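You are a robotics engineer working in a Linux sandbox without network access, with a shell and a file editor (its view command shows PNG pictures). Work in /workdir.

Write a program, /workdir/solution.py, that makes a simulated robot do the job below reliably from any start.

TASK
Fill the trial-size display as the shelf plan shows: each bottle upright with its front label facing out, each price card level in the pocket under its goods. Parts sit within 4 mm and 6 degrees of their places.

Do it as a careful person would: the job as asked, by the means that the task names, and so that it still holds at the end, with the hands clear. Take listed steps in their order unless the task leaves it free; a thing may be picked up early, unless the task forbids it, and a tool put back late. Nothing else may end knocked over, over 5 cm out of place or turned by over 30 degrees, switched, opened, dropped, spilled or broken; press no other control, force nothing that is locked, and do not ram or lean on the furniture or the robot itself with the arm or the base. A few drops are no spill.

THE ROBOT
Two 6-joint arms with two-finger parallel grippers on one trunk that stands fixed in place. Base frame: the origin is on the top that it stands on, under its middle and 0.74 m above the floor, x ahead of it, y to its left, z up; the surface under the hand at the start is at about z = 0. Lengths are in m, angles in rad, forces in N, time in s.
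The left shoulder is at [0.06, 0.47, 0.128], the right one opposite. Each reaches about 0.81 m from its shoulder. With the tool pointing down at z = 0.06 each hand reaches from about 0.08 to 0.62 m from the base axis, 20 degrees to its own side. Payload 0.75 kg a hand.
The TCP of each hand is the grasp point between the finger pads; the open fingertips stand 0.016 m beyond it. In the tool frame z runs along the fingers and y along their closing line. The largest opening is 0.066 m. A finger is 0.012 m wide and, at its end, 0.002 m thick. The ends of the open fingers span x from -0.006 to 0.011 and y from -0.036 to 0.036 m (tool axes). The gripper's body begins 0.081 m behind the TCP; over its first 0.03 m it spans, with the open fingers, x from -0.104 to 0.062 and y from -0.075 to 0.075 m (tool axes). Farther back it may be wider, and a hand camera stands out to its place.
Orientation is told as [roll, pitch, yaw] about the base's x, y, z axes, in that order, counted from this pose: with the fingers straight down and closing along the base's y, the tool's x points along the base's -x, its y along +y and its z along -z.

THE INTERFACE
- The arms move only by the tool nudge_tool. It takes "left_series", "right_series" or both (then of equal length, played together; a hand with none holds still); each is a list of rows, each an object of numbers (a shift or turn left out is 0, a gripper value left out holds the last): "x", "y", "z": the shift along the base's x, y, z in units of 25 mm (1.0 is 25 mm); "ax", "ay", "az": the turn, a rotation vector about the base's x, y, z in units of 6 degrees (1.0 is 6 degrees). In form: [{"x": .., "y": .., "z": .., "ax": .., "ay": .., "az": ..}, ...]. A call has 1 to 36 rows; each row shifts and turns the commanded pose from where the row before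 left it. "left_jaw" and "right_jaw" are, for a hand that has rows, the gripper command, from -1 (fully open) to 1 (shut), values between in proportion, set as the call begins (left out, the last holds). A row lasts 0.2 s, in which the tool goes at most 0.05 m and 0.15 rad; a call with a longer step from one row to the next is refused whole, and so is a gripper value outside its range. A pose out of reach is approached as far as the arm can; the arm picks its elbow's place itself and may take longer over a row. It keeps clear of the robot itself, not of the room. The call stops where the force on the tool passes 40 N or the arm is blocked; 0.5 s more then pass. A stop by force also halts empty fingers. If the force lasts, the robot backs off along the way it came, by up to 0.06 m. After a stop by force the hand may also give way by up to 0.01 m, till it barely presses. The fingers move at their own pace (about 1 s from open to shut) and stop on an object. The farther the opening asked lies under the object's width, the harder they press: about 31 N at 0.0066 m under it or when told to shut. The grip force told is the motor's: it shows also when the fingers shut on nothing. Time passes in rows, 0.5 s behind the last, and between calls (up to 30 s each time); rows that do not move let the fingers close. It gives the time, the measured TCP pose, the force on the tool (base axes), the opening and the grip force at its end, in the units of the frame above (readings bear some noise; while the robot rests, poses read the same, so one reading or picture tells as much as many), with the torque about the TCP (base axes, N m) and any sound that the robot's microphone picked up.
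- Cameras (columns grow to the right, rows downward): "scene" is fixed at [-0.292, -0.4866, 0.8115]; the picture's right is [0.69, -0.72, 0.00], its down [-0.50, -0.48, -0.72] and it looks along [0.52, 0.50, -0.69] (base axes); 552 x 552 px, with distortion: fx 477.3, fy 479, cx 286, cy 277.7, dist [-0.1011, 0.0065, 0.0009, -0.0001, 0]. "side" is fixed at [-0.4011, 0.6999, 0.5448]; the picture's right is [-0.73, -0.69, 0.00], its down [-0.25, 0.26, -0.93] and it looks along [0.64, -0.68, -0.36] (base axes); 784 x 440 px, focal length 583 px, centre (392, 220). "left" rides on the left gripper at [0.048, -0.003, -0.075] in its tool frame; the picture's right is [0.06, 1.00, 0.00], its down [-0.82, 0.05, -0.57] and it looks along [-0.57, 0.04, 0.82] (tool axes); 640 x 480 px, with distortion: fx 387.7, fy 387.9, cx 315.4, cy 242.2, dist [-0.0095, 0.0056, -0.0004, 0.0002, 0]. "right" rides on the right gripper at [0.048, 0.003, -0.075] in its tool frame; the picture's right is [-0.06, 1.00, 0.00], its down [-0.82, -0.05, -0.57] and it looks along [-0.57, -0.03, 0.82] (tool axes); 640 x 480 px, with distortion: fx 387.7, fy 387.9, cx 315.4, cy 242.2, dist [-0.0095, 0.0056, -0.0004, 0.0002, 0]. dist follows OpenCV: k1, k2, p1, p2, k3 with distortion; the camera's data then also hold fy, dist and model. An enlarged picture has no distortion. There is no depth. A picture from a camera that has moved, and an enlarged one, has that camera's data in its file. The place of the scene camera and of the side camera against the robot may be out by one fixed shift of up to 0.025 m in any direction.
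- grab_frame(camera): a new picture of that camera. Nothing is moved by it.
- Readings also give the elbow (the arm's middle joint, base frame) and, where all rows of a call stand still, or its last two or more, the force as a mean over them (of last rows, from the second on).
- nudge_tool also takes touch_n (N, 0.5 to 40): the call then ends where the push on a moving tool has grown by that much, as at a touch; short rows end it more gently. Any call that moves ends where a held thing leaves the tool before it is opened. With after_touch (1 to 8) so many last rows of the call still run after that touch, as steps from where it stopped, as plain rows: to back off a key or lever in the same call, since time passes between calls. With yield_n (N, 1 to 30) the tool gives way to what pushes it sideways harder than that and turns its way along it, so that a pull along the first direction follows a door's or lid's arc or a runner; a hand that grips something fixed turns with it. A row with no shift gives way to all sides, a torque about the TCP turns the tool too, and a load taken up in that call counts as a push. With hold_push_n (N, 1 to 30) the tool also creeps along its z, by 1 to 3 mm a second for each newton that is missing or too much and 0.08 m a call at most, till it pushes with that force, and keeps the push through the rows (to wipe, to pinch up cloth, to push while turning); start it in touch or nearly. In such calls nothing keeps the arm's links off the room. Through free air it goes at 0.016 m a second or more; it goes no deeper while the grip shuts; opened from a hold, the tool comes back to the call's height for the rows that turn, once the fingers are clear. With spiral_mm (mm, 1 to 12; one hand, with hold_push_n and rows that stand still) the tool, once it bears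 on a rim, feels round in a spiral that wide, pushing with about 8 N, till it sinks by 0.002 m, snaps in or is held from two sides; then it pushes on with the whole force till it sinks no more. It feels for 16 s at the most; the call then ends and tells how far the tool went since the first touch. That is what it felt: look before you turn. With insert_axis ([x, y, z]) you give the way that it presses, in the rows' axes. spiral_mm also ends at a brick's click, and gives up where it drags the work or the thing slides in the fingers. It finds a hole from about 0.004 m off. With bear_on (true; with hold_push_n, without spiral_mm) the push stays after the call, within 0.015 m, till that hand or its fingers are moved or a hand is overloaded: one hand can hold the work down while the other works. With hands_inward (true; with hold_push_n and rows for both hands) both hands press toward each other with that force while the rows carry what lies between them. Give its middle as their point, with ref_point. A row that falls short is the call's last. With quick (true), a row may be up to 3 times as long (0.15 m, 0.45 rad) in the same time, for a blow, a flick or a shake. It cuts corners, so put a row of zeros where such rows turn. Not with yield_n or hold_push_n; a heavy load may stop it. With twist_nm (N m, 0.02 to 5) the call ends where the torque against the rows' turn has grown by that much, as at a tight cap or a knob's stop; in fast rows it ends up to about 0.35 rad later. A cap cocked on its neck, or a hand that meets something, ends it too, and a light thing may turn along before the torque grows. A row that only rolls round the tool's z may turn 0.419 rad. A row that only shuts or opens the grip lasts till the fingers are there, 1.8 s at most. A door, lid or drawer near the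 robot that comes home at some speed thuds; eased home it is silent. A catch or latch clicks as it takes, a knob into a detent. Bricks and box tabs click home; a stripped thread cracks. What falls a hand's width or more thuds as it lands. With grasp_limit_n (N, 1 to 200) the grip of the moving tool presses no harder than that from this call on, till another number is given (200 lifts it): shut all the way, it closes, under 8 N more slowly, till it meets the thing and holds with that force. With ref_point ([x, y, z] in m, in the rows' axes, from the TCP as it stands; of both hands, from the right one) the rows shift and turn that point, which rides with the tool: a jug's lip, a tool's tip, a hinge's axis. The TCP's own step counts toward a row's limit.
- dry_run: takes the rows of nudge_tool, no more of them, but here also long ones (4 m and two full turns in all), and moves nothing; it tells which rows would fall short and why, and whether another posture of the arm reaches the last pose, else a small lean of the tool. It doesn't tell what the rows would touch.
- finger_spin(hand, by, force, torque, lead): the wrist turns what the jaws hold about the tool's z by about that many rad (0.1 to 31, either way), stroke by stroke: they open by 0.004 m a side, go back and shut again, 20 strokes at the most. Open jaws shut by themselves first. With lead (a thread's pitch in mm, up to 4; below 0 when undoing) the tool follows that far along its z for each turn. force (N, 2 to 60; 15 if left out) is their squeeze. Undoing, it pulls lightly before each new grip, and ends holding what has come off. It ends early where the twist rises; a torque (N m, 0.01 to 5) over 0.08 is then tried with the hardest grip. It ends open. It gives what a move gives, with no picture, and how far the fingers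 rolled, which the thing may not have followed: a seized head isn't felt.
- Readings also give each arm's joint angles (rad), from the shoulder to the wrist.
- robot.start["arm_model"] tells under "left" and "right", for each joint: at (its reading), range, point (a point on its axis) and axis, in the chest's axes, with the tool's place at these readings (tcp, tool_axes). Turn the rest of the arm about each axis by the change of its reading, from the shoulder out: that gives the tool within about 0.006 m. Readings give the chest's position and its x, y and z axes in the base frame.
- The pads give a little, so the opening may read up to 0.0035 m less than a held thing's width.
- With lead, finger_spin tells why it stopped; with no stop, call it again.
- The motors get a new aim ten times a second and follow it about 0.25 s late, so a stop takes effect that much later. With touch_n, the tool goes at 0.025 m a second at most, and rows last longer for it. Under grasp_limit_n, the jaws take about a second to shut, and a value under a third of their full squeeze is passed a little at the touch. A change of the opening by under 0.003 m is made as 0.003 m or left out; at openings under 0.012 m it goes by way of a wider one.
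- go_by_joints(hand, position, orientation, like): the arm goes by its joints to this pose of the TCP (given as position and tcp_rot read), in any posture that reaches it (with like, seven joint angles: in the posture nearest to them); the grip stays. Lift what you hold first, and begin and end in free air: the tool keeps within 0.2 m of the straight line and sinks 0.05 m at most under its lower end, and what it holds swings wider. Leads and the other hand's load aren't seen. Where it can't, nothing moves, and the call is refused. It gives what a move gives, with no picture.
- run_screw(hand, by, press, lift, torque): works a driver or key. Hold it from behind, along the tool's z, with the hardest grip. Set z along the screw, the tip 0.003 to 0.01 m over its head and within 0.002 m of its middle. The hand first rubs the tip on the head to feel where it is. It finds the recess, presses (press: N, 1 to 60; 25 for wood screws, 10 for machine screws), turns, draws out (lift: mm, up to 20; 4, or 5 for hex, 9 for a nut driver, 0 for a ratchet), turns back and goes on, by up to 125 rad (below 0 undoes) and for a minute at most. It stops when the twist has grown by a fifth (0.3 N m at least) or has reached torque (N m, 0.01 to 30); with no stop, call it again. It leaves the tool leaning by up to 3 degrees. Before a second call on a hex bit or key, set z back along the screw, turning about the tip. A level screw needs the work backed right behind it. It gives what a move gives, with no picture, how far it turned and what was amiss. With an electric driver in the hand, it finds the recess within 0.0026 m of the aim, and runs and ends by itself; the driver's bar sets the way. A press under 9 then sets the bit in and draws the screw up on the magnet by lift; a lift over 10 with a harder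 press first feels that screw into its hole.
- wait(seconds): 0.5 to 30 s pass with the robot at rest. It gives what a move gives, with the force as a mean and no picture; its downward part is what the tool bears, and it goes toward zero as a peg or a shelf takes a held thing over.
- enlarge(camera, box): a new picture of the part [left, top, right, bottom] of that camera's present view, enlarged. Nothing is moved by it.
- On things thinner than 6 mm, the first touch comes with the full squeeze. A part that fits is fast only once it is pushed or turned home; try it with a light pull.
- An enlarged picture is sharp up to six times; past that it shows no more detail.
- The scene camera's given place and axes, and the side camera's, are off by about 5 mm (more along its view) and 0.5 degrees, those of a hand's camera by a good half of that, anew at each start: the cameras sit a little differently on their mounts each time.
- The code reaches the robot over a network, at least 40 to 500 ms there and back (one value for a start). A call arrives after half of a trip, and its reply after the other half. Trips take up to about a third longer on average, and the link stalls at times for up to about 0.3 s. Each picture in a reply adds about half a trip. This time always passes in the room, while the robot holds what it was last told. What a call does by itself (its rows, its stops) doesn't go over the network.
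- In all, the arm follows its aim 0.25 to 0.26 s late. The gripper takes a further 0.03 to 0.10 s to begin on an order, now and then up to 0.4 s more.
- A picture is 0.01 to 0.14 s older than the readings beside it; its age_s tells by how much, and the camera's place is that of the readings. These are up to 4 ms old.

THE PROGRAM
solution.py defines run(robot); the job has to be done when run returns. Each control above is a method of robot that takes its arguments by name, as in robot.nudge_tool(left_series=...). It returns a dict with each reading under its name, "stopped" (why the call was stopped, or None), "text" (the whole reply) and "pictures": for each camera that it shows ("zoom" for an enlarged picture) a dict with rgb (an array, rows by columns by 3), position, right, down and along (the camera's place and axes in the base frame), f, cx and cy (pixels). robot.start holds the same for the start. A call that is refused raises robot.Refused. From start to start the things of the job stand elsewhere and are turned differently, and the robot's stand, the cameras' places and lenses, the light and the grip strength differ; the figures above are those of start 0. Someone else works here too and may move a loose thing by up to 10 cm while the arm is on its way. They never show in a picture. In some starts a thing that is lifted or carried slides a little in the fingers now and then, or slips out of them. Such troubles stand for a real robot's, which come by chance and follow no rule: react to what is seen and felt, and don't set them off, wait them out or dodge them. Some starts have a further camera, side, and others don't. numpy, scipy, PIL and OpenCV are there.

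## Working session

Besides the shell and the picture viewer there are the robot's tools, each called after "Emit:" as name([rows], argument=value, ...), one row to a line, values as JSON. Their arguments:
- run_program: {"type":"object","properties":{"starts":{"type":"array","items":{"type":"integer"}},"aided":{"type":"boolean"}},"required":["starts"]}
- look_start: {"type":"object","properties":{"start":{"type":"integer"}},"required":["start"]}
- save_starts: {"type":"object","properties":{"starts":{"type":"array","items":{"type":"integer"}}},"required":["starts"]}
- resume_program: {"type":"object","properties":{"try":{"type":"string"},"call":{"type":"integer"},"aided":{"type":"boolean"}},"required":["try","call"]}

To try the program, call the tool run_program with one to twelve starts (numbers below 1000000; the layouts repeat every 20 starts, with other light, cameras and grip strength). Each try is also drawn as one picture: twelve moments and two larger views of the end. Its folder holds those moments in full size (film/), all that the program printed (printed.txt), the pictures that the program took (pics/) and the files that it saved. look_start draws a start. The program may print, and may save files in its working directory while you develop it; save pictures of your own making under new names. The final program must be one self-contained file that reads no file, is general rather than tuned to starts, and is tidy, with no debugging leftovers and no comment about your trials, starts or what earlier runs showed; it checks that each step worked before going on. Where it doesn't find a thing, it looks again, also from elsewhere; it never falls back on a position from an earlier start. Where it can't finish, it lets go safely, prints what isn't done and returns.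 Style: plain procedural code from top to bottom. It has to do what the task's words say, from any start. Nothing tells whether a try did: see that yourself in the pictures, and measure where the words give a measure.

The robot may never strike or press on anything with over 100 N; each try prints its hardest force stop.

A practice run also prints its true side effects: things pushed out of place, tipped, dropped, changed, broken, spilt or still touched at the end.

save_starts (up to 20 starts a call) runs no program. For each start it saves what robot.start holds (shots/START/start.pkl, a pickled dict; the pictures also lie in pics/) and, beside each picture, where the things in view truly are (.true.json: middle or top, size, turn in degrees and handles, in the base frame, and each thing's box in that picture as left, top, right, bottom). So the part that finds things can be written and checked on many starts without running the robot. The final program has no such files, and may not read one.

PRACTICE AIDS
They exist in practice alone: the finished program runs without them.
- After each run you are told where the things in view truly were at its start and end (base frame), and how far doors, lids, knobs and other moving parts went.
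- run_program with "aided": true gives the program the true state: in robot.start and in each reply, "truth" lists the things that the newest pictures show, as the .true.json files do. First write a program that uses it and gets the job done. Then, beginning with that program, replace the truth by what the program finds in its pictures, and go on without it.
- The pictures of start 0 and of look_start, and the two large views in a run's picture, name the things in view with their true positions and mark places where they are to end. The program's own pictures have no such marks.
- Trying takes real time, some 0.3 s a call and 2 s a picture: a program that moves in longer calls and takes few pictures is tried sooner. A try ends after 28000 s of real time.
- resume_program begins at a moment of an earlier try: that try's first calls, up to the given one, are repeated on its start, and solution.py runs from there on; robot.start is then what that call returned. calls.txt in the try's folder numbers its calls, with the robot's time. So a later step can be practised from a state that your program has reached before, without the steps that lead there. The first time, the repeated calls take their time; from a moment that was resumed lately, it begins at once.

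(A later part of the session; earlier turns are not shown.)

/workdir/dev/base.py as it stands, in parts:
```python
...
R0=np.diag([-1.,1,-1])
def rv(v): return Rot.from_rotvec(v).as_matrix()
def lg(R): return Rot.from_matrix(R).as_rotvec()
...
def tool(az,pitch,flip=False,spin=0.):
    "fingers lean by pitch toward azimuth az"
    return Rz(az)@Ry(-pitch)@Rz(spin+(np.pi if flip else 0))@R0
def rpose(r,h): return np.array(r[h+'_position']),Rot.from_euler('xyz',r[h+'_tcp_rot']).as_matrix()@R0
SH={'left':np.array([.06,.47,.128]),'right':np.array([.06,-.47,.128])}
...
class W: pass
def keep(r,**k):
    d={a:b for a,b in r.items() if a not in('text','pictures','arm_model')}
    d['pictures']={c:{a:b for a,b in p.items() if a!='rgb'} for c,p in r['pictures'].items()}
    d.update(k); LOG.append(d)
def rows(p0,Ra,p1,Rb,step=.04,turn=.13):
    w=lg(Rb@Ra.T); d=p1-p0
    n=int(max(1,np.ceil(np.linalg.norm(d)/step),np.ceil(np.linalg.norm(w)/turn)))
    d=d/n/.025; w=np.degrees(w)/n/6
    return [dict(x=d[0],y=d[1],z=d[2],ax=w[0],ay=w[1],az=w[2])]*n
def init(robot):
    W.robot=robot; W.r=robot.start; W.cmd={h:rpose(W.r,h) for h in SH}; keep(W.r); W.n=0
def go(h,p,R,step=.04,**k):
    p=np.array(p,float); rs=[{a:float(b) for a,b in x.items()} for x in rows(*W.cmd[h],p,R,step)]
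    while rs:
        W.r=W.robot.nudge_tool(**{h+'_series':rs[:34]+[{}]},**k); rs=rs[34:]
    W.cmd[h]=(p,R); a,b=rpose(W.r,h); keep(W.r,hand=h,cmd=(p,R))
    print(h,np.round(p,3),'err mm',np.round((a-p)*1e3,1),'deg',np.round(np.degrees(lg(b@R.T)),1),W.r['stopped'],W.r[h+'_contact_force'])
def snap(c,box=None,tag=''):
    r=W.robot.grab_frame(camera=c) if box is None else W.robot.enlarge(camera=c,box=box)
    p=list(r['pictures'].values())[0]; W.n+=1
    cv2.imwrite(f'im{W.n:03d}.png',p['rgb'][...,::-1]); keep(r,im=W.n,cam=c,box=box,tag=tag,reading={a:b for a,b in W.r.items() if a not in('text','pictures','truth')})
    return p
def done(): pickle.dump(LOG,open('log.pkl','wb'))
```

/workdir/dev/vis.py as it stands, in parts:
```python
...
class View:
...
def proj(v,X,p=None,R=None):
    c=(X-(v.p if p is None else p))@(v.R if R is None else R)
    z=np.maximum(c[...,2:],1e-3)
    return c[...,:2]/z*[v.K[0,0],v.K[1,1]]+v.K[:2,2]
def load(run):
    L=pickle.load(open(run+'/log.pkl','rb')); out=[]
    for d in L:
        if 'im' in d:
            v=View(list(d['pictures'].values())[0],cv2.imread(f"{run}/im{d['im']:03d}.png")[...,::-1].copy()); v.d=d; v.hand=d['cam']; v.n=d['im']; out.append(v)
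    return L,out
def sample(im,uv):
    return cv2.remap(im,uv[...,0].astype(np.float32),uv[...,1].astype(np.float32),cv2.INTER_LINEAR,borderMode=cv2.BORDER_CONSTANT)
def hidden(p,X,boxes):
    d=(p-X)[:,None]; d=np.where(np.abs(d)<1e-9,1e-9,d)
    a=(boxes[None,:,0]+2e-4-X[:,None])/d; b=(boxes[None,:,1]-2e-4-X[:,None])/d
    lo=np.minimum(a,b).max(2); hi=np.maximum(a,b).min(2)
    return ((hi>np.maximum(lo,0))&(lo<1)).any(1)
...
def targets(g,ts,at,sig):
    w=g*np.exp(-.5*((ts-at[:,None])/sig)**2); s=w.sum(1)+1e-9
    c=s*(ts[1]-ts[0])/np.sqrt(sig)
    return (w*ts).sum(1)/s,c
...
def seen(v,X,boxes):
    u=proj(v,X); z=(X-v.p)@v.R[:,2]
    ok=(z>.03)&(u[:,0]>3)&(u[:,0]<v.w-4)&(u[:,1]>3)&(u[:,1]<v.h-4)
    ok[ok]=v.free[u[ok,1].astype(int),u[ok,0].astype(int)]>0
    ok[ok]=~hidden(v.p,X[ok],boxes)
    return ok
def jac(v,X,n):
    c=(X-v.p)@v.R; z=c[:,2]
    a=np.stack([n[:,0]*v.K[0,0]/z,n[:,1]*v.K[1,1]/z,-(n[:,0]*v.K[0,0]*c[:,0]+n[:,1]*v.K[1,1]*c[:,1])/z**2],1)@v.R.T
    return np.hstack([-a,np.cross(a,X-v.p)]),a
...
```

View /workdir/v/a.png

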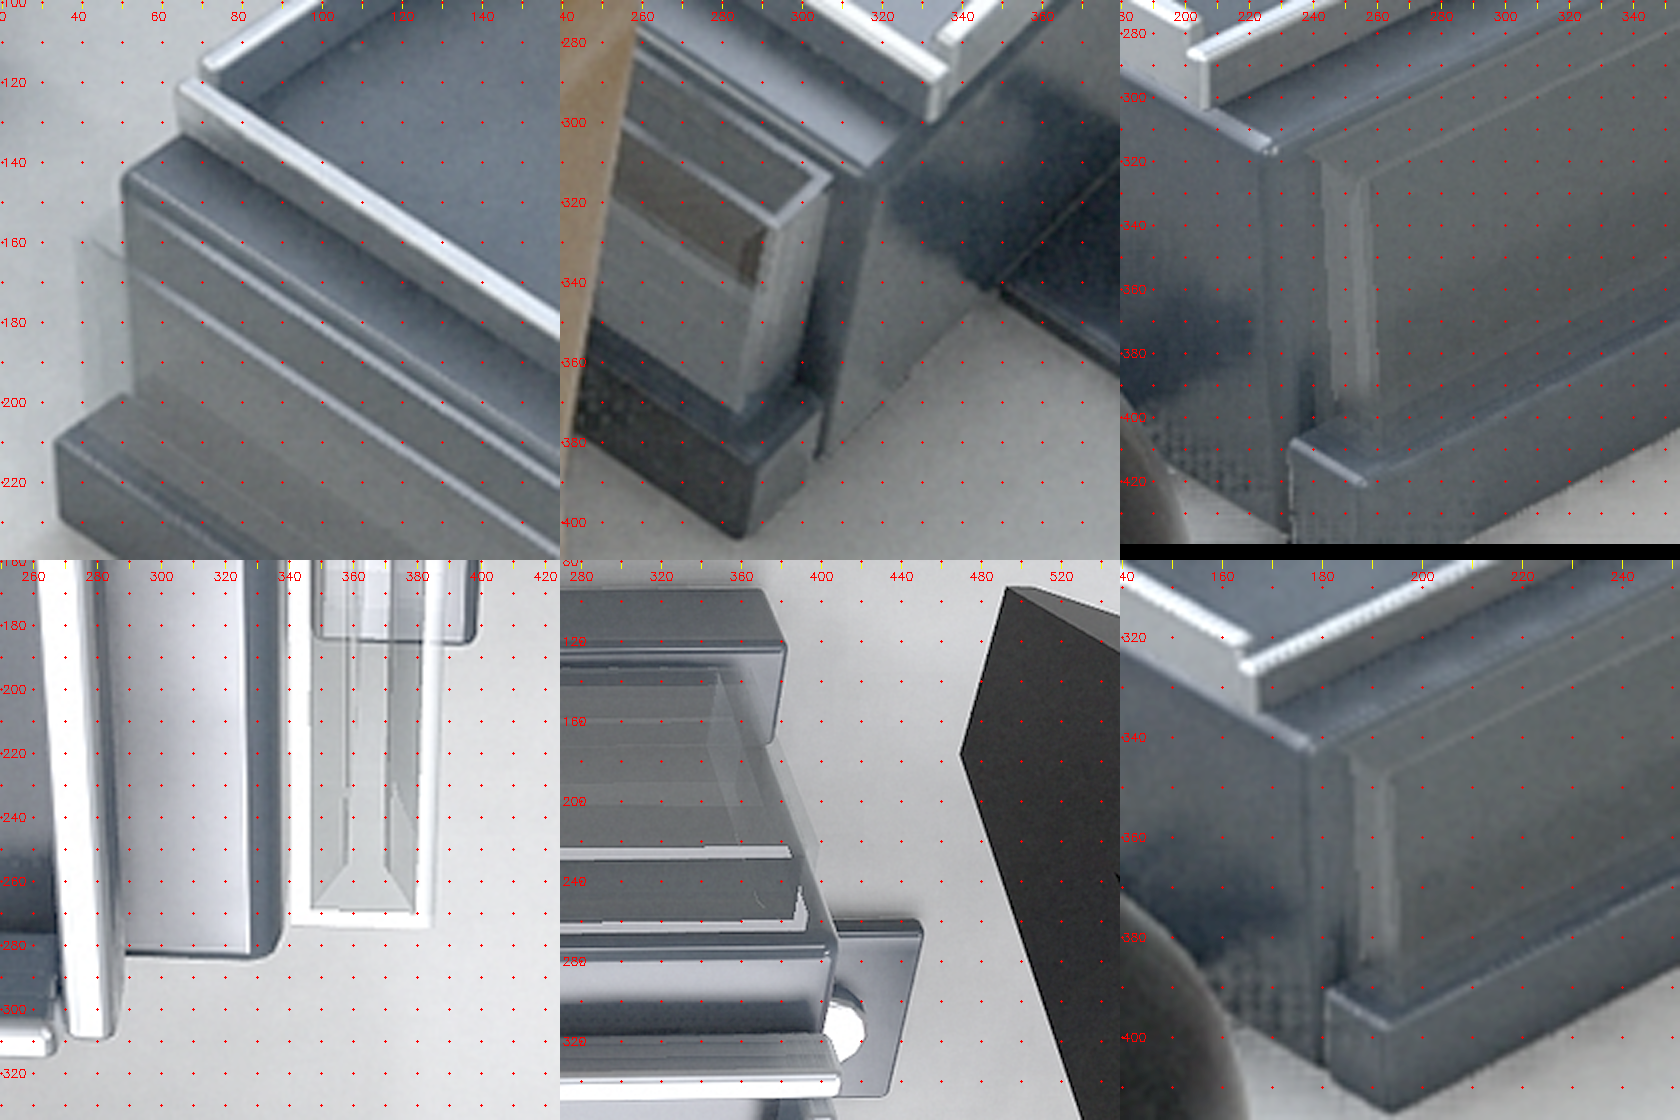

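```bash
cd /workdir; cat > dev/ba.py <<'E'
import sys; sys.path.insert(0,'/workdir/dev')
from vis import *
from scipy.optimize import least_squares
C={}
for n in (5,6,7,10,11): C[n]=View(json.load(open(f'runs/003_start0/pics/{n:03d}_zoom.json')),np.ones((9,9,3),np.uint8)); C[n].g=0 if n<10 else 1; C[n].y0=-.02
for v in load('runs/005_start9')[1]:
    if v.n in(7,9): C[100+v.n]=v; v.g=2 if v.n==7 else 3; v.y0=.08
P=dict(xl=273,Wl=180,zl=10,xb=284,W=182,z1=40,xr=292,Wr=180,zr=48,t=2.5,xp0=275,xp1=283,Wp=179,zp=40,xi0=276,xi1=282,Wi=178,x2=360,lz0=50,lz1=70,ly=75,zu=78,x3=428,zd=48,zd2=78,xc=202,zc=56,xs0=278,xs1=280,Ws=175,zs=36)
O=[('xl,Wl,zl',{6:(33.5,209.5),11:(256,421.5),10:(194,397.5),109:(383,123)}),('xl,Wl,0',{6:(34.5,230),10:(194,415),109:(371,94)}),
('xb,Wl,zl',{6:(49,197.5),11:(233,407),10:(181,389.5)}),('xl,-Wl,zl',{7:(287.5,385)}),('xl,-Wl,0',{7:(284.5,405)}),('xb,-Wl,zl',{7:(305,369.5)}),
('xb,W,z1',{6:(49.5,142.5),11:(227,316.5),10:(177.5,342.5),109:(409,272),107:(339,284)}),('xb,-W,z1',{7:(318,313)}),('xb,-W,0',{7:(305,385)}),
('xr,Wr,zr',{6:(63.5,122.5),11:(207,287.5),10:(166.5,327),107:(285.5,309),109:(410,338)}),('xr+t,Wr,zr',{107:(270,309),109:(409,349),6:(68,118.5)}),
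('xr,Wr,z1',{6:(65,134),11:(207,304),10:(167,335.5),109:(404,316)}),('xr,-Wr,zr',{7:(332,291.5)}),('xr,-Wr,z1',{7:(331,300)}),
('xp0,Wp,zp',{107:(384,275),109:(386,222),11:(257,323.5),6:(40,160.5)}),('xp1,Wp,zp',{107:(341,274),109:(393,264)}),('xp0,-Wp,zp',{7:(293.5,327)}),('xp1,-Wp,zp',{7:(307.5,314)}),
('xi1,Wi,zp',{107:(347,268.5)}),('xi0,Wi,zp',{107:(378.5,269.5)}),('xs1,Ws,zs',{107:(358,254)}),('xs0,Ws,zs',{107:(370,255)}),('xl,Wl,zl',{107:(400,185.5)}),
('x2,ly,lz0',{6:(368,155),11:(330,79)}),('x2,ly,lz1',{5:(191,145),10:(232,188),6:(368,116)}),('x2,-ly,lz1',{5:(336,233),10:(407,115)}),('x2,-ly,lz0',{5:(335,248),10:(408,143)}),
('x2,90,zd',{6:(339,142),11:(297,104)}),('xr+t,90,zd',{6:(231,217),11:(432,171)}),('x2,0,zd',{6:(510,246),11:(500,13)}),('x2+t/2,Wr,zu',{5:(102,82),10:(84,236)}),('x2+t/2,-Wr,zu',{5:(452,294),10:(512,58)}),('x3,90,zd2',{5:(231,93),10:(139,149)}),
('xc,85,zc',{6:(64,341),11:(667,241)}),('xc,99,zc',{6:(40,322),11:(634,272)}),('xc,-177,zc',{7:(162,422),10:(698,161)}),('xc,177,zc',{11:(434,376),10:(289,367)})]
ks=list(P)
def res(x):
    Q=dict(zip(ks,x)); e=x[len(ks):].reshape(-1,6); r=[]
    for ex,ob in O:
        X=np.array(eval(ex,{},Q))/1e3
        for n,u in ob.items():
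            v=C[n]; r+=list((proj(v,X+[0,v.y0,0],v.p+e[v.g,:3]/1e3,rv(np.radians(e[v.g,3:]))@v.R)-u)/(1.5 if n>100 else 1))
    return np.r_[r,(e/np.array([[20]*3+[.5]*3]*2+[[8]*3+[3]*3]*2)).ravel(),(Q['xc']-202)*2,(Q['zs']-36)/2,(x[:len(ks)]-list(P.values()))/30]
s=least_squares(res,np.r_[list(P.values()),np.zeros(24)],loss='soft_l1')
print({k:round(float(a),1) for k,a in zip(ks,s.x)}); print(s.x[len(ks):].reshape(-1,6).round(1)); print(np.std(s.fun),np.abs(s.fun).max())
E
python3 dev/ba.py
```

```text
{'xl': 274.6, 'Wl': 181.9, 'zl': 10.9, 'xb': 285.5, 'W': 181.9, 'z1': 41.3, 'xr': 294.5, 'Wr': 181.8, 'zr': 46.8, 't': 2.9, 'xp0': 276.7, 'xp1': 284.7, 'Wp': 178.5, 'zp': 40.2, 'xi0': 277.9, 'xi1': 283.7, 'Wi': 177.4, 'x2': 362.4, 'lz0': 51.3, 'lz1': 70.0, 'ly': 75.5, 'zu': 77.5, 'x3': 431.4, 'zd': 48.4, 'zd2': 78.3, 'xc': 202.0, 'zc': 54.4, 'xs0': 279.7, 'xs1': 281.9, 'Ws': 177.7, 'zs': 36.0}
[[-10.1 -18.6   7.3  -0.2   0.1  -0.2]
 [ -4.2  -5.    7.6  -0.1  -0.1   0. ]
 [ -3.6  -6.5  -2.4   2.4  -2.6  -2.9]
 [ -0.2   8.9  -1.1  -0.2  -1.5  -6. ]]
1.3461077143382465 12.070093291606213
```

```bash
cd /workdir; cat > dev/kin.py <<'E'
import numpy as np
from base import *
UP=np.hypot(.06,.3); UPA=np.arctan2(.06,.3); FORE=.3; HAND=.2
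def Rx_(a): c,s=np.cos(a),np.sin(a); return np.array([[1,0,0],[0,c,-s],[0,s,c]])
def Ry_(a): c,s=np.cos(a),np.sin(a); return np.array([[c,0,s],[0,1,0],[-s,0,c]])
def Rz_(a): c,s=np.cos(a),np.sin(a); return np.array([[c,-s,0],[s,c,0],[0,0,1]])
FL=np.array([[0,0,1.],[0,1,0],[-1,0,0]])
def fk(h,q,full=False):
    A=Rz_(q[0]); B=A@Ry_(q[1]); el=SH[h]+B@[.06,0,.3]; C=B@Ry_(q[2]-np.pi/2); wr=el+C[:,0]*FORE
    D=C@Rx_(q[3]); E=D@Ry_(q[4]); R=E@Rx_(q[5])@FL; p=wr+HAND*R[:,2]
    if full: return p,R,np.array([SH[h],SH[h],el,wr,wr,wr]),np.array([A[:,2],A[:,1],A[:,1],C[:,0],D[:,1],E[:,0]])
    return p,R
def ik(h,p,R):
    w=p-HAND*R[:,2]-SH[h]; r=np.hypot(w[0],w[1]); d=np.hypot(r,w[2])
    q0=np.arctan2(w[1],w[0]); q1=np.pi/2-np.arctan2(w[2],r)-np.arccos(np.clip((UP**2+d*d-FORE**2)/(2*UP*d),-1,1))-UPA
    q2=np.pi-np.arccos(np.clip((UP**2+FORE**2-d*d)/(2*UP*FORE),-1,1))+UPA
    M=(Rz_(q0)@Ry_(q1+q2-np.pi/2)).T@R@FL.T
    return np.array([q0,q1,q2,np.arctan2(M[1,0],-M[2,0]),np.arccos(np.clip(M[0,0],-1,1)),np.arctan2(M[0,1],M[0,2])])
def qread(r,h):
    q=np.array(r[h+'_joint angles'])[[0,1,3,4,5,6]]
    return q*[-1,1,1,-1,1,-1] if h=='left' else q
E
cat > dev/k1.py <<'E'
import sys; sys.path.insert(0,'/workdir/dev')
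from kin import *
np.set_printoptions(suppress=True,linewidth=200)
for run in ('runs/004_start1','runs/005_start9'):
  L=pickle.load(open(run+'/log.pkl','rb')); last={}
  for d in L[:36]:
    if 'cmd' in d and d['hand']=='left':
        h=d['hand']; q=qread(d,h); qi=ik(h,*rpose(d,h)); qc=ik(h,*d['cmd'])
        print(np.round((qi-q)*1e3).astype(int),'cmd-meas',np.round((qc-qi)*1e3).astype(int),'dir',np.round(q-last.get(h,q),2),'reach',np.round(np.linalg.norm((rpose(d,h)[0]-SH[h])[:2]),2))
        last[h]=q
E
python3 dev/k1.py
```

```text
[-2 -2  3  2 -1 -1] cmd-meas [ 4  0  1 -5 -1  1] dir [0. 0. 0. 0. 0. 0.] reach 0.16
[-1 -1  1  0  0 -1] cmd-meas [ 2  3 -7 -5 -5  4] dir [-0.52  0.4  -0.23  0.   -0.16  0.  ] reach 0.29
[ 2 -1 -1  1  2  0] cmd-meas [ 2  0 -9 -6 -1 -4] dir [-0.18  0.38 -0.38  0.   -0.01 -0.7 ] reach 0.4
[-1 -2  2  2 -1 -1] cmd-meas [ 4 -3  2 -7 -5  1] dir [ 0.    0.    0.26  0.   -0.26 -0.  ] reach 0.4
[ 0 -1  1  1  0 -1] cmd-meas [  1  11 -32  -8  11  -5] dir [-0.08  0.33 -0.49  0.    0.16 -0.08] reach 0.49
[ 1 -3  1  0  1  0] cmd-meas [  5 -28   6  -4 -12   2] dir [-0.14 -0.13  0.39  0.26 -0.28 -0.2 ] reach 0.46
[ 0 -2  2  2  2 -2] cmd-meas [  5 -27   3  -5 -11   2] dir [-0.11 -0.01  0.08  0.28 -0.04 -0.2 ] reach 0.46
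[ 0 -2  2  1 -1 -2] cmd-meas [  3 -16  -5  -5   7   6] dir [ 0.34 -0.21  0.21 -0.43 -0.15  0.97] reach 0.42
[ 0 -3  3 -1 -2  1] cmd-meas [ -1   5 -17   6   5  -3] dir [ 0.12  0.13 -0.15 -0.12  0.15  1.2 ] reach 0.43
[ 0 -2  2  0  0  1] cmd-meas [  1 -17  -5   3  -5   0] dir [ 0.12 -0.18  0.33 -0.35 -0.46  0.31] reach 0.43
[ 0 -2  3  0 -2 -1] cmd-meas [ -4  13 -36  10  12 -10] dir [-0.16  0.28 -0.43  0.09  0.08 -0.23] reach 0.53
[-1 -3  3  1 -3 -2] cmd-meas [  2  -9 -29  -2  11   2] dir [-0.06 -0.02 -0.28  0.3   0.26 -0.71] reach 0.54
[ 0 -3  2  0  1 -2] cmd-meas [  6 -21   0 -12 -10   6] dir [ 0.11 -0.3   0.41 -0.04 -0.11 -0.92] reach 0.46
[-1 -1 -2  1  4 -5] cmd-meas [  7 -21   3 -15 -20   9] dir [ 0.   -0.    0.    0.    0.01 -1.05] reach 0.46
[-1 -2  1 -1  3  0] cmd-meas [  6  -7   1  -7 -20   1] dir [ 0.04  0.02 -0.05 -0.03  0.01 -0.82] reach 0.47
[ 0 -2  1  1  2 -2] cmd-meas [  8  -9   6  -8 -36   8] dir [-0.13  0.2  -0.22  0.07 -0.14 -0.15] reach 0.55
[ 0 -2  1 -1  3  1] cmd-meas [  40   96 -155  123   51 6064] dir [ 0.02  0.02 -0.03  0.01  0.   -0.03] reach 0.56
[ 0 -2  1  2  2 -4] cmd-meas [  48   11  -40  109  -70 -229] dir [-0.05 -0.03  0.34 -0.45 -0.19  0.81] reach 0.52
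[ 1 -1  2 -1 -1  1] cmd-meas [-1 -8 28  4 -8 -1] dir [0. 0. 0. 0. 0. 0.] reach 0.16
[ 0 -2  2  0 -1  1] cmd-meas [  6  -3  12  -2 -12   1] dir [-0.58  0.48 -0.31  0.   -0.16 -0.57] reach 0.31
[ 1 -2  1 -1  0 -1] cmd-meas [ -8   4  11  18 -26  -6] dir [ 0.13  0.15  0.03 -0.02 -0.17  1.69] reach 0.36
[ 0 -3  1 -2 -1 -2] cmd-meas [-10  12   6  19 -22 -14] dir [ 0.    0.09  0.33  0.   -0.43  0.01] reach 0.36
[ 0  0  0  4  2 -4] cmd-meas [  5  -2  12 -43 -23  50] dir [ 0.16 -0.14  0.26 -0.41 -0.37 -2.73] reach 0.36
[-1 -1  2  0  3 -1] cmd-meas [  9  14  -7 -19 -23  19] dir [-0.17  0.14 -0.25  0.44  0.36 -0.44] reach 0.36
[ 1 -1  0  0  1  0] cmd-meas [ -3   4   1   2 -10  -6] dir [-0.01 -0.16  0.2  -0.02 -0.05  1.57] reach 0.31
[-1 -2  2  1  1 -1] cmd-meas [ -5  29 -28  -1   2  -1] dir [-0.08  0.1  -0.13  0.    0.02 -0.09] reach 0.34
[ 1 -2  1  0 -1  0] cmd-meas [-1 10 -8  5 -5 -7] dir [-0.25 -0.07  0.14  0.4  -0.13 -0.46] reach 0.34
[ 1 -2  0 -1  2  0] cmd-meas [ 15   5  18 -58 -39  55] dir [ 0.29 -0.18  0.21 -0.74 -0.28 -0.84] reach 0.32
[ 0 -1  0  0  0 -2] cmd-meas [ 11  10  -7 -19 -15  16] dir [ 0.21  0.41 -0.8   0.35  0.72 -0.03] reach 0.41
[-1 -2  2  2  1 -2] cmd-meas [ 3 11 -6 -4 -3 12] dir [ 0.01  0.   -0.   -0.02 -0.01  1.58] reach 0.41
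[-1 -3  1  1 -1 -2] cmd-meas [-3 -6 -8  2 -1 -1] dir [-0.07 -0.19 -0.03 -0.    0.24 -0.06] reach 0.36
```

```bash
cd /workdir; cat > dev/vis2.py <<'E'
from vis import *
import vis
def prep(v):
    g=cv2.GaussianBlur(np.sqrt(v.rgb[...,:2].astype(np.float32).mean(2)),(0,0),.7)
    v.gx=cv2.Sobel(g,-1,1,0)/8; v.gy=cv2.Sobel(g,-1,0,1)/8
P1=dict(xl=274.6,zl=10.5,xb=285.5,z1=41.,xr=294.5,t=2.6,zr=47.5,zd=48.,x2=362.4,xr2=362.4,dz=30.,x3=431.,z3=96.,W=182.,ys=180.,ly=75.,lz0=51.,lz1=70.5,pit=90.,t3=2.)
def display(P,y0=0):
    globals().update(P); S=[]; z2=z1+dz
    def e(a,b,bright,sil=0,k=1): S.append((a,b,bright,sil,k))
    def ey(x,z,bright,sil=0,w=W,k=1): e((x,-w,z),(x,w,z),bright,sil,k)
    B=[((xl,-W,-5),(xb,W,zl)),((xb,-W,-5),(x2,W,z1)),((x2,-W,-5),(x3+t3,W,z2)),((x3,-W,0),(x3+t3,W,z3)),((xr,-W,z1),(xr+t,W,zr)),((xr2,-W,z2),(xr2+t,W,zr+dz))]
    ey(xl,0,(-1,0,-1),1);ey(xl,zl,(-1,0,1),1);ey(x3+t3,z3,(1,0,1),1)
    for x,z in ((xr,zr),(xr2,zr+dz)): ey(x,z,(1,0,0));ey(x+t,z,(-1,0,0))
    for y in (-ys,-pit,0,pit,ys):
        for a,b,z in ((xr+t,x2,0),(xr2+t,x3,dz)):
            B.append(((a,y-t/2,z1+z),(b,y+t/2,zd+z)))
            for s in (-1,1):
                if y*s<ys: e((a+2,y+s*t/2,zd+z),(b-2,y+s*t/2,zd+z),(0,-s,0),0,2)
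    for s in (-1,1):
        y=s*W; o=(0,s,0)
        e((xl,y,0),(305,y,0),(0,s,-1),1);e((340,y,0),(410,y,0),(0,s,-1),1); e((xl,y,0),(xl,y,zl),(-1,s,0),1,2); e((xb,y,zl),(xb,y,z1),(-1,s,0),1);e((x2,y,zd),(x2,y,z2),(-1,s,0),1)
        e((x2-.3,s*ly,lz0),(x2-.3,s*ly,lz1),(0,-s,0),0,4)
    ey(x2-.3,lz0,(0,0,1),0,ly,2);ey(x2-.3,lz1,(0,0,-1),0,ly,2)
    if not hasattr(display,'n'): display.n=[max(2,int(np.linalg.norm(np.subtract(s[0],s[1]))/5*s[4])) for s in S]
    M=[]
    for (a,b,br,sil,k),n in zip(S,display.n):
        a,b=np.array(a),np.array(b); M.append(np.c_[(a+(b-a)*((np.arange(n)+.5)/n)[:,None])/1e3+[0,y0,0],np.tile(np.r_[(b-a)/np.linalg.norm(b-a),br,sil],(n,1))])
    return np.vstack(M),np.array(B)/1e3+[0,y0,0]
def shown(v,M,B):
    ok=seen(v,M[:,:3],B); s=ok&(M[:,9]>0)
    Y=M[s,:3]+4e-4*M[s,6:9]*[1,1,1]; d=Y-v.p; Y=Y+d*np.clip(Y[:,2:]/np.maximum(-d[:,2:],1e-3),0,3)
    Bz=B.copy(); Bz[:,0]-=2e-4; Bz[:,1]+=2e-4; Bz[:,0,2]=np.maximum(Bz[:,0,2],-2e-4)
    ok[s]=~hidden(v.p,Y,Bz)
    return ok
def normals(v,M,R=None):
    X=M[:,:3]; u=proj(v,X,R=R); t=proj(v,X+1e-3*M[:,3:6],R=R)-u; t/=np.linalg.norm(t,axis=1,keepdims=True)+1e-9; n=t[:,::-1]*[1,-1]
    return u,t,n*np.sign(((proj(v,X+1e-3*M[:,6:9],R=R)-u)*n).sum(1))[:,None]
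def profiles(v,M,T):
    u,t,n=normals(v,M); ts=np.arange(-T,T+.1,.5 if T<13 else 1.); g=0; P=u[:,None]+ts[None,:,None]*n[:,None]
    for k in (-2,0,2):
        Q=P+k*t[:,None]; g=g+sample(v.gx,Q)*n[:,:1]+sample(v.gy,Q)*n[:,1:]
    return u,n,ts,peaks(np.maximum(g/3,0)*(sample(v.free,P)>0))
def peaks(g):
    top=cv2.dilate(g.astype(np.float32),np.ones((1,5),np.uint8))
    return (g/(top+1e-6))**4*g*g/(g*g+.25**2)
def refine(v,M0,B,sigs,prior=(.01,.05)):
    Pi=np.diag([prior[0]**-2]*3+[prior[1]**-2]*3); pa,Ra=v.p.copy(),v.R.copy()
    for sig in sigs:
        ok=shown(v,M0,B); X=M0[ok,:3]
        if len(X)<10: return 0
        u,n,ts,g=profiles(v,M0[ok],max(5,3.5*sig))
        for it in range(8):
            at=((proj(v,X)-u)*n).sum(1); m,c=targets(g,ts,at,sig); J,_=jac(v,X,n); w=c/max(sig,1)**2*.3
            e=np.r_[v.p-pa,lg(v.R@Ra.T)]
            d=np.linalg.solve(J.T@(J*w[:,None])+Pi,1.5*J.T@(w*(m-at))-Pi@e)
            v.p=v.p+d[:3]; v.R=rv(d[3:])@v.R
    v.fit=(ok,u,n,m,c); v.H=J.T@(J*w[:,None])
    return c.mean()
def search(v,M0,B,span=7):
    M=M0[shown(v,M0,B)][::2]; X=M[:,:3]; best=(-1,); k=v.f/390*2; maps=[]
    for a in np.arange(16)*np.pi/8:
        g=np.maximum(v.gx*np.cos(a)+v.gy*np.sin(a)-2*np.abs(v.gy*np.cos(a)-v.gx*np.sin(a)),0); g=(g*g/(g*g+.25**2)*v.free).astype(np.float32)
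        maps.append(cv2.GaussianBlur(g,(0,0),k)-cv2.blur(g,(int(12*k),)*2))
    maps=np.pad(np.array(maps),((0,0),(1,1),(1,1)))
    s=np.radians(np.arange(-span,span+.01,.4)); A,Bb=[a.ravel() for a in np.meshgrid(s,s)]
    for c in np.radians(np.arange(-span,span+.01,1.)):
        Rs=v.R@Rot.from_rotvec(np.c_[A,Bb,A*0+c]).as_matrix()
        n=normals(v,M,v.R@rv([0,0,c]))[2]; b=np.round(np.arctan2(n[:,1],n[:,0])/(np.pi/8)).astype(int)%16
        u=np.round(proj(v,X[None],R=Rs)).astype(int)+1
        sc=maps[b[None],np.clip(u[...,1],0,v.h+1),np.clip(u[...,0],0,v.w+1)].sum(1)
        if sc.max()>best[0]: best=(sc.max(),Rs[sc.argmax()])
    v.R=best[1]
def locate(v,M,B,first=True,n=5):
    best=(-1,); starts=[(v.p,v.R)]
    if first:
        v.p,v.R=v.p0.copy(),v.R0.copy(); search(v,M,B); starts.append((v.p,v.R))
    p,R=starts[-1]; c=p+R[:,2]*max(.1,(p[2]-.05)/max(.5,-R[2,2])*.9)
    for k in range(n):
        d=rv(np.random.randn(3)*.03); starts.append((c+d@(p-c)+np.random.randn(3)*.002,d@R))
    for v.p,v.R in starts:
        q=refine(v,M,B,[5,3,2,1.5,1])
        if q>best[0]: best=(q,v.p,v.R,getattr(v,'fit',0),getattr(v,'H',0))
    v.q,v.p,v.R,v.fit,v.H=best
E
cat dev/base.py > solution.py; cat >> solution.py <<'E'
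def settle(h,p,R,n=4):
    p=np.array(p); go(h,p,R)
    for i in range(n):
        a,b=rpose(W.r,h); c,C=W.cmd[h]
        W.r=W.robot.nudge_tool(**{h+'_series':[{k:float(x) for k,x in rows(c,C,c+p-a,R@b.T@C)[0].items()},{}]}); W.cmd[h]=(c+p-a,R@b.T@C); keep(W.r,hand=h,cmd=W.cmd[h])
        a,b=rpose(W.r,h); print('   ',np.round((a-p)*1e3,1),np.round(np.degrees(lg(b@R.T)),1))
def run(robot):
    init(robot); D=np.radians; rs=np.random.RandomState(int(W.r['left_position'][2]*1e4))
    y0=np.mean([t['centre'][1] for t in robot.start['truth'] if 'card' in t['name']])
    for h,s in (('left',1),('right',-1)): go(h,[.2,s*.40,.30],tool(0,0))
    for h,s in (('left',1),('right',-1)):
        go(h,[.25,s*.2,.28],tool(0,0))
        for (x,y,z,az,pi,spin) in [(.25,.2,.26,-25,0,0),(.25,.12,.22,0,0,0),(.28,.05,.22,0,0,0),(.27,.1,.2,0,20,0),(.33,.1,.22,-60,10,60),(.33,.15,.22,-60,0,0),(.33,.18,.25,-80,10,0),(.33,.1,.22,-60,25,90),(.34,.03,.22,-60,25,150),(.34,.03,.22,-75,30,165),(.36,.1,.24,-60,10,120),(.3,.06,.14,-90,20,180),(.3,.06,.14,-80,0,80),(.3,.08,.14,-90,0,0),(.26,.08,.22,0,0,0)]:
            p=np.array([x,s*max(y+s*y0*.5,.02),z]); R=tool(s*D(az),D(pi),spin=s*D(spin))
            go(h,p,R); snap(h)
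        for k in range(8):
            p=p+rs.randn(3)*.004; settle(h,p,R,3); snap(h)
        go(h,[.25,s*.2,.28],tool(0,0)); go(h,[.2,s*.40,.30],tool(0,0))
    done()
E
```

```text
(no output)
```

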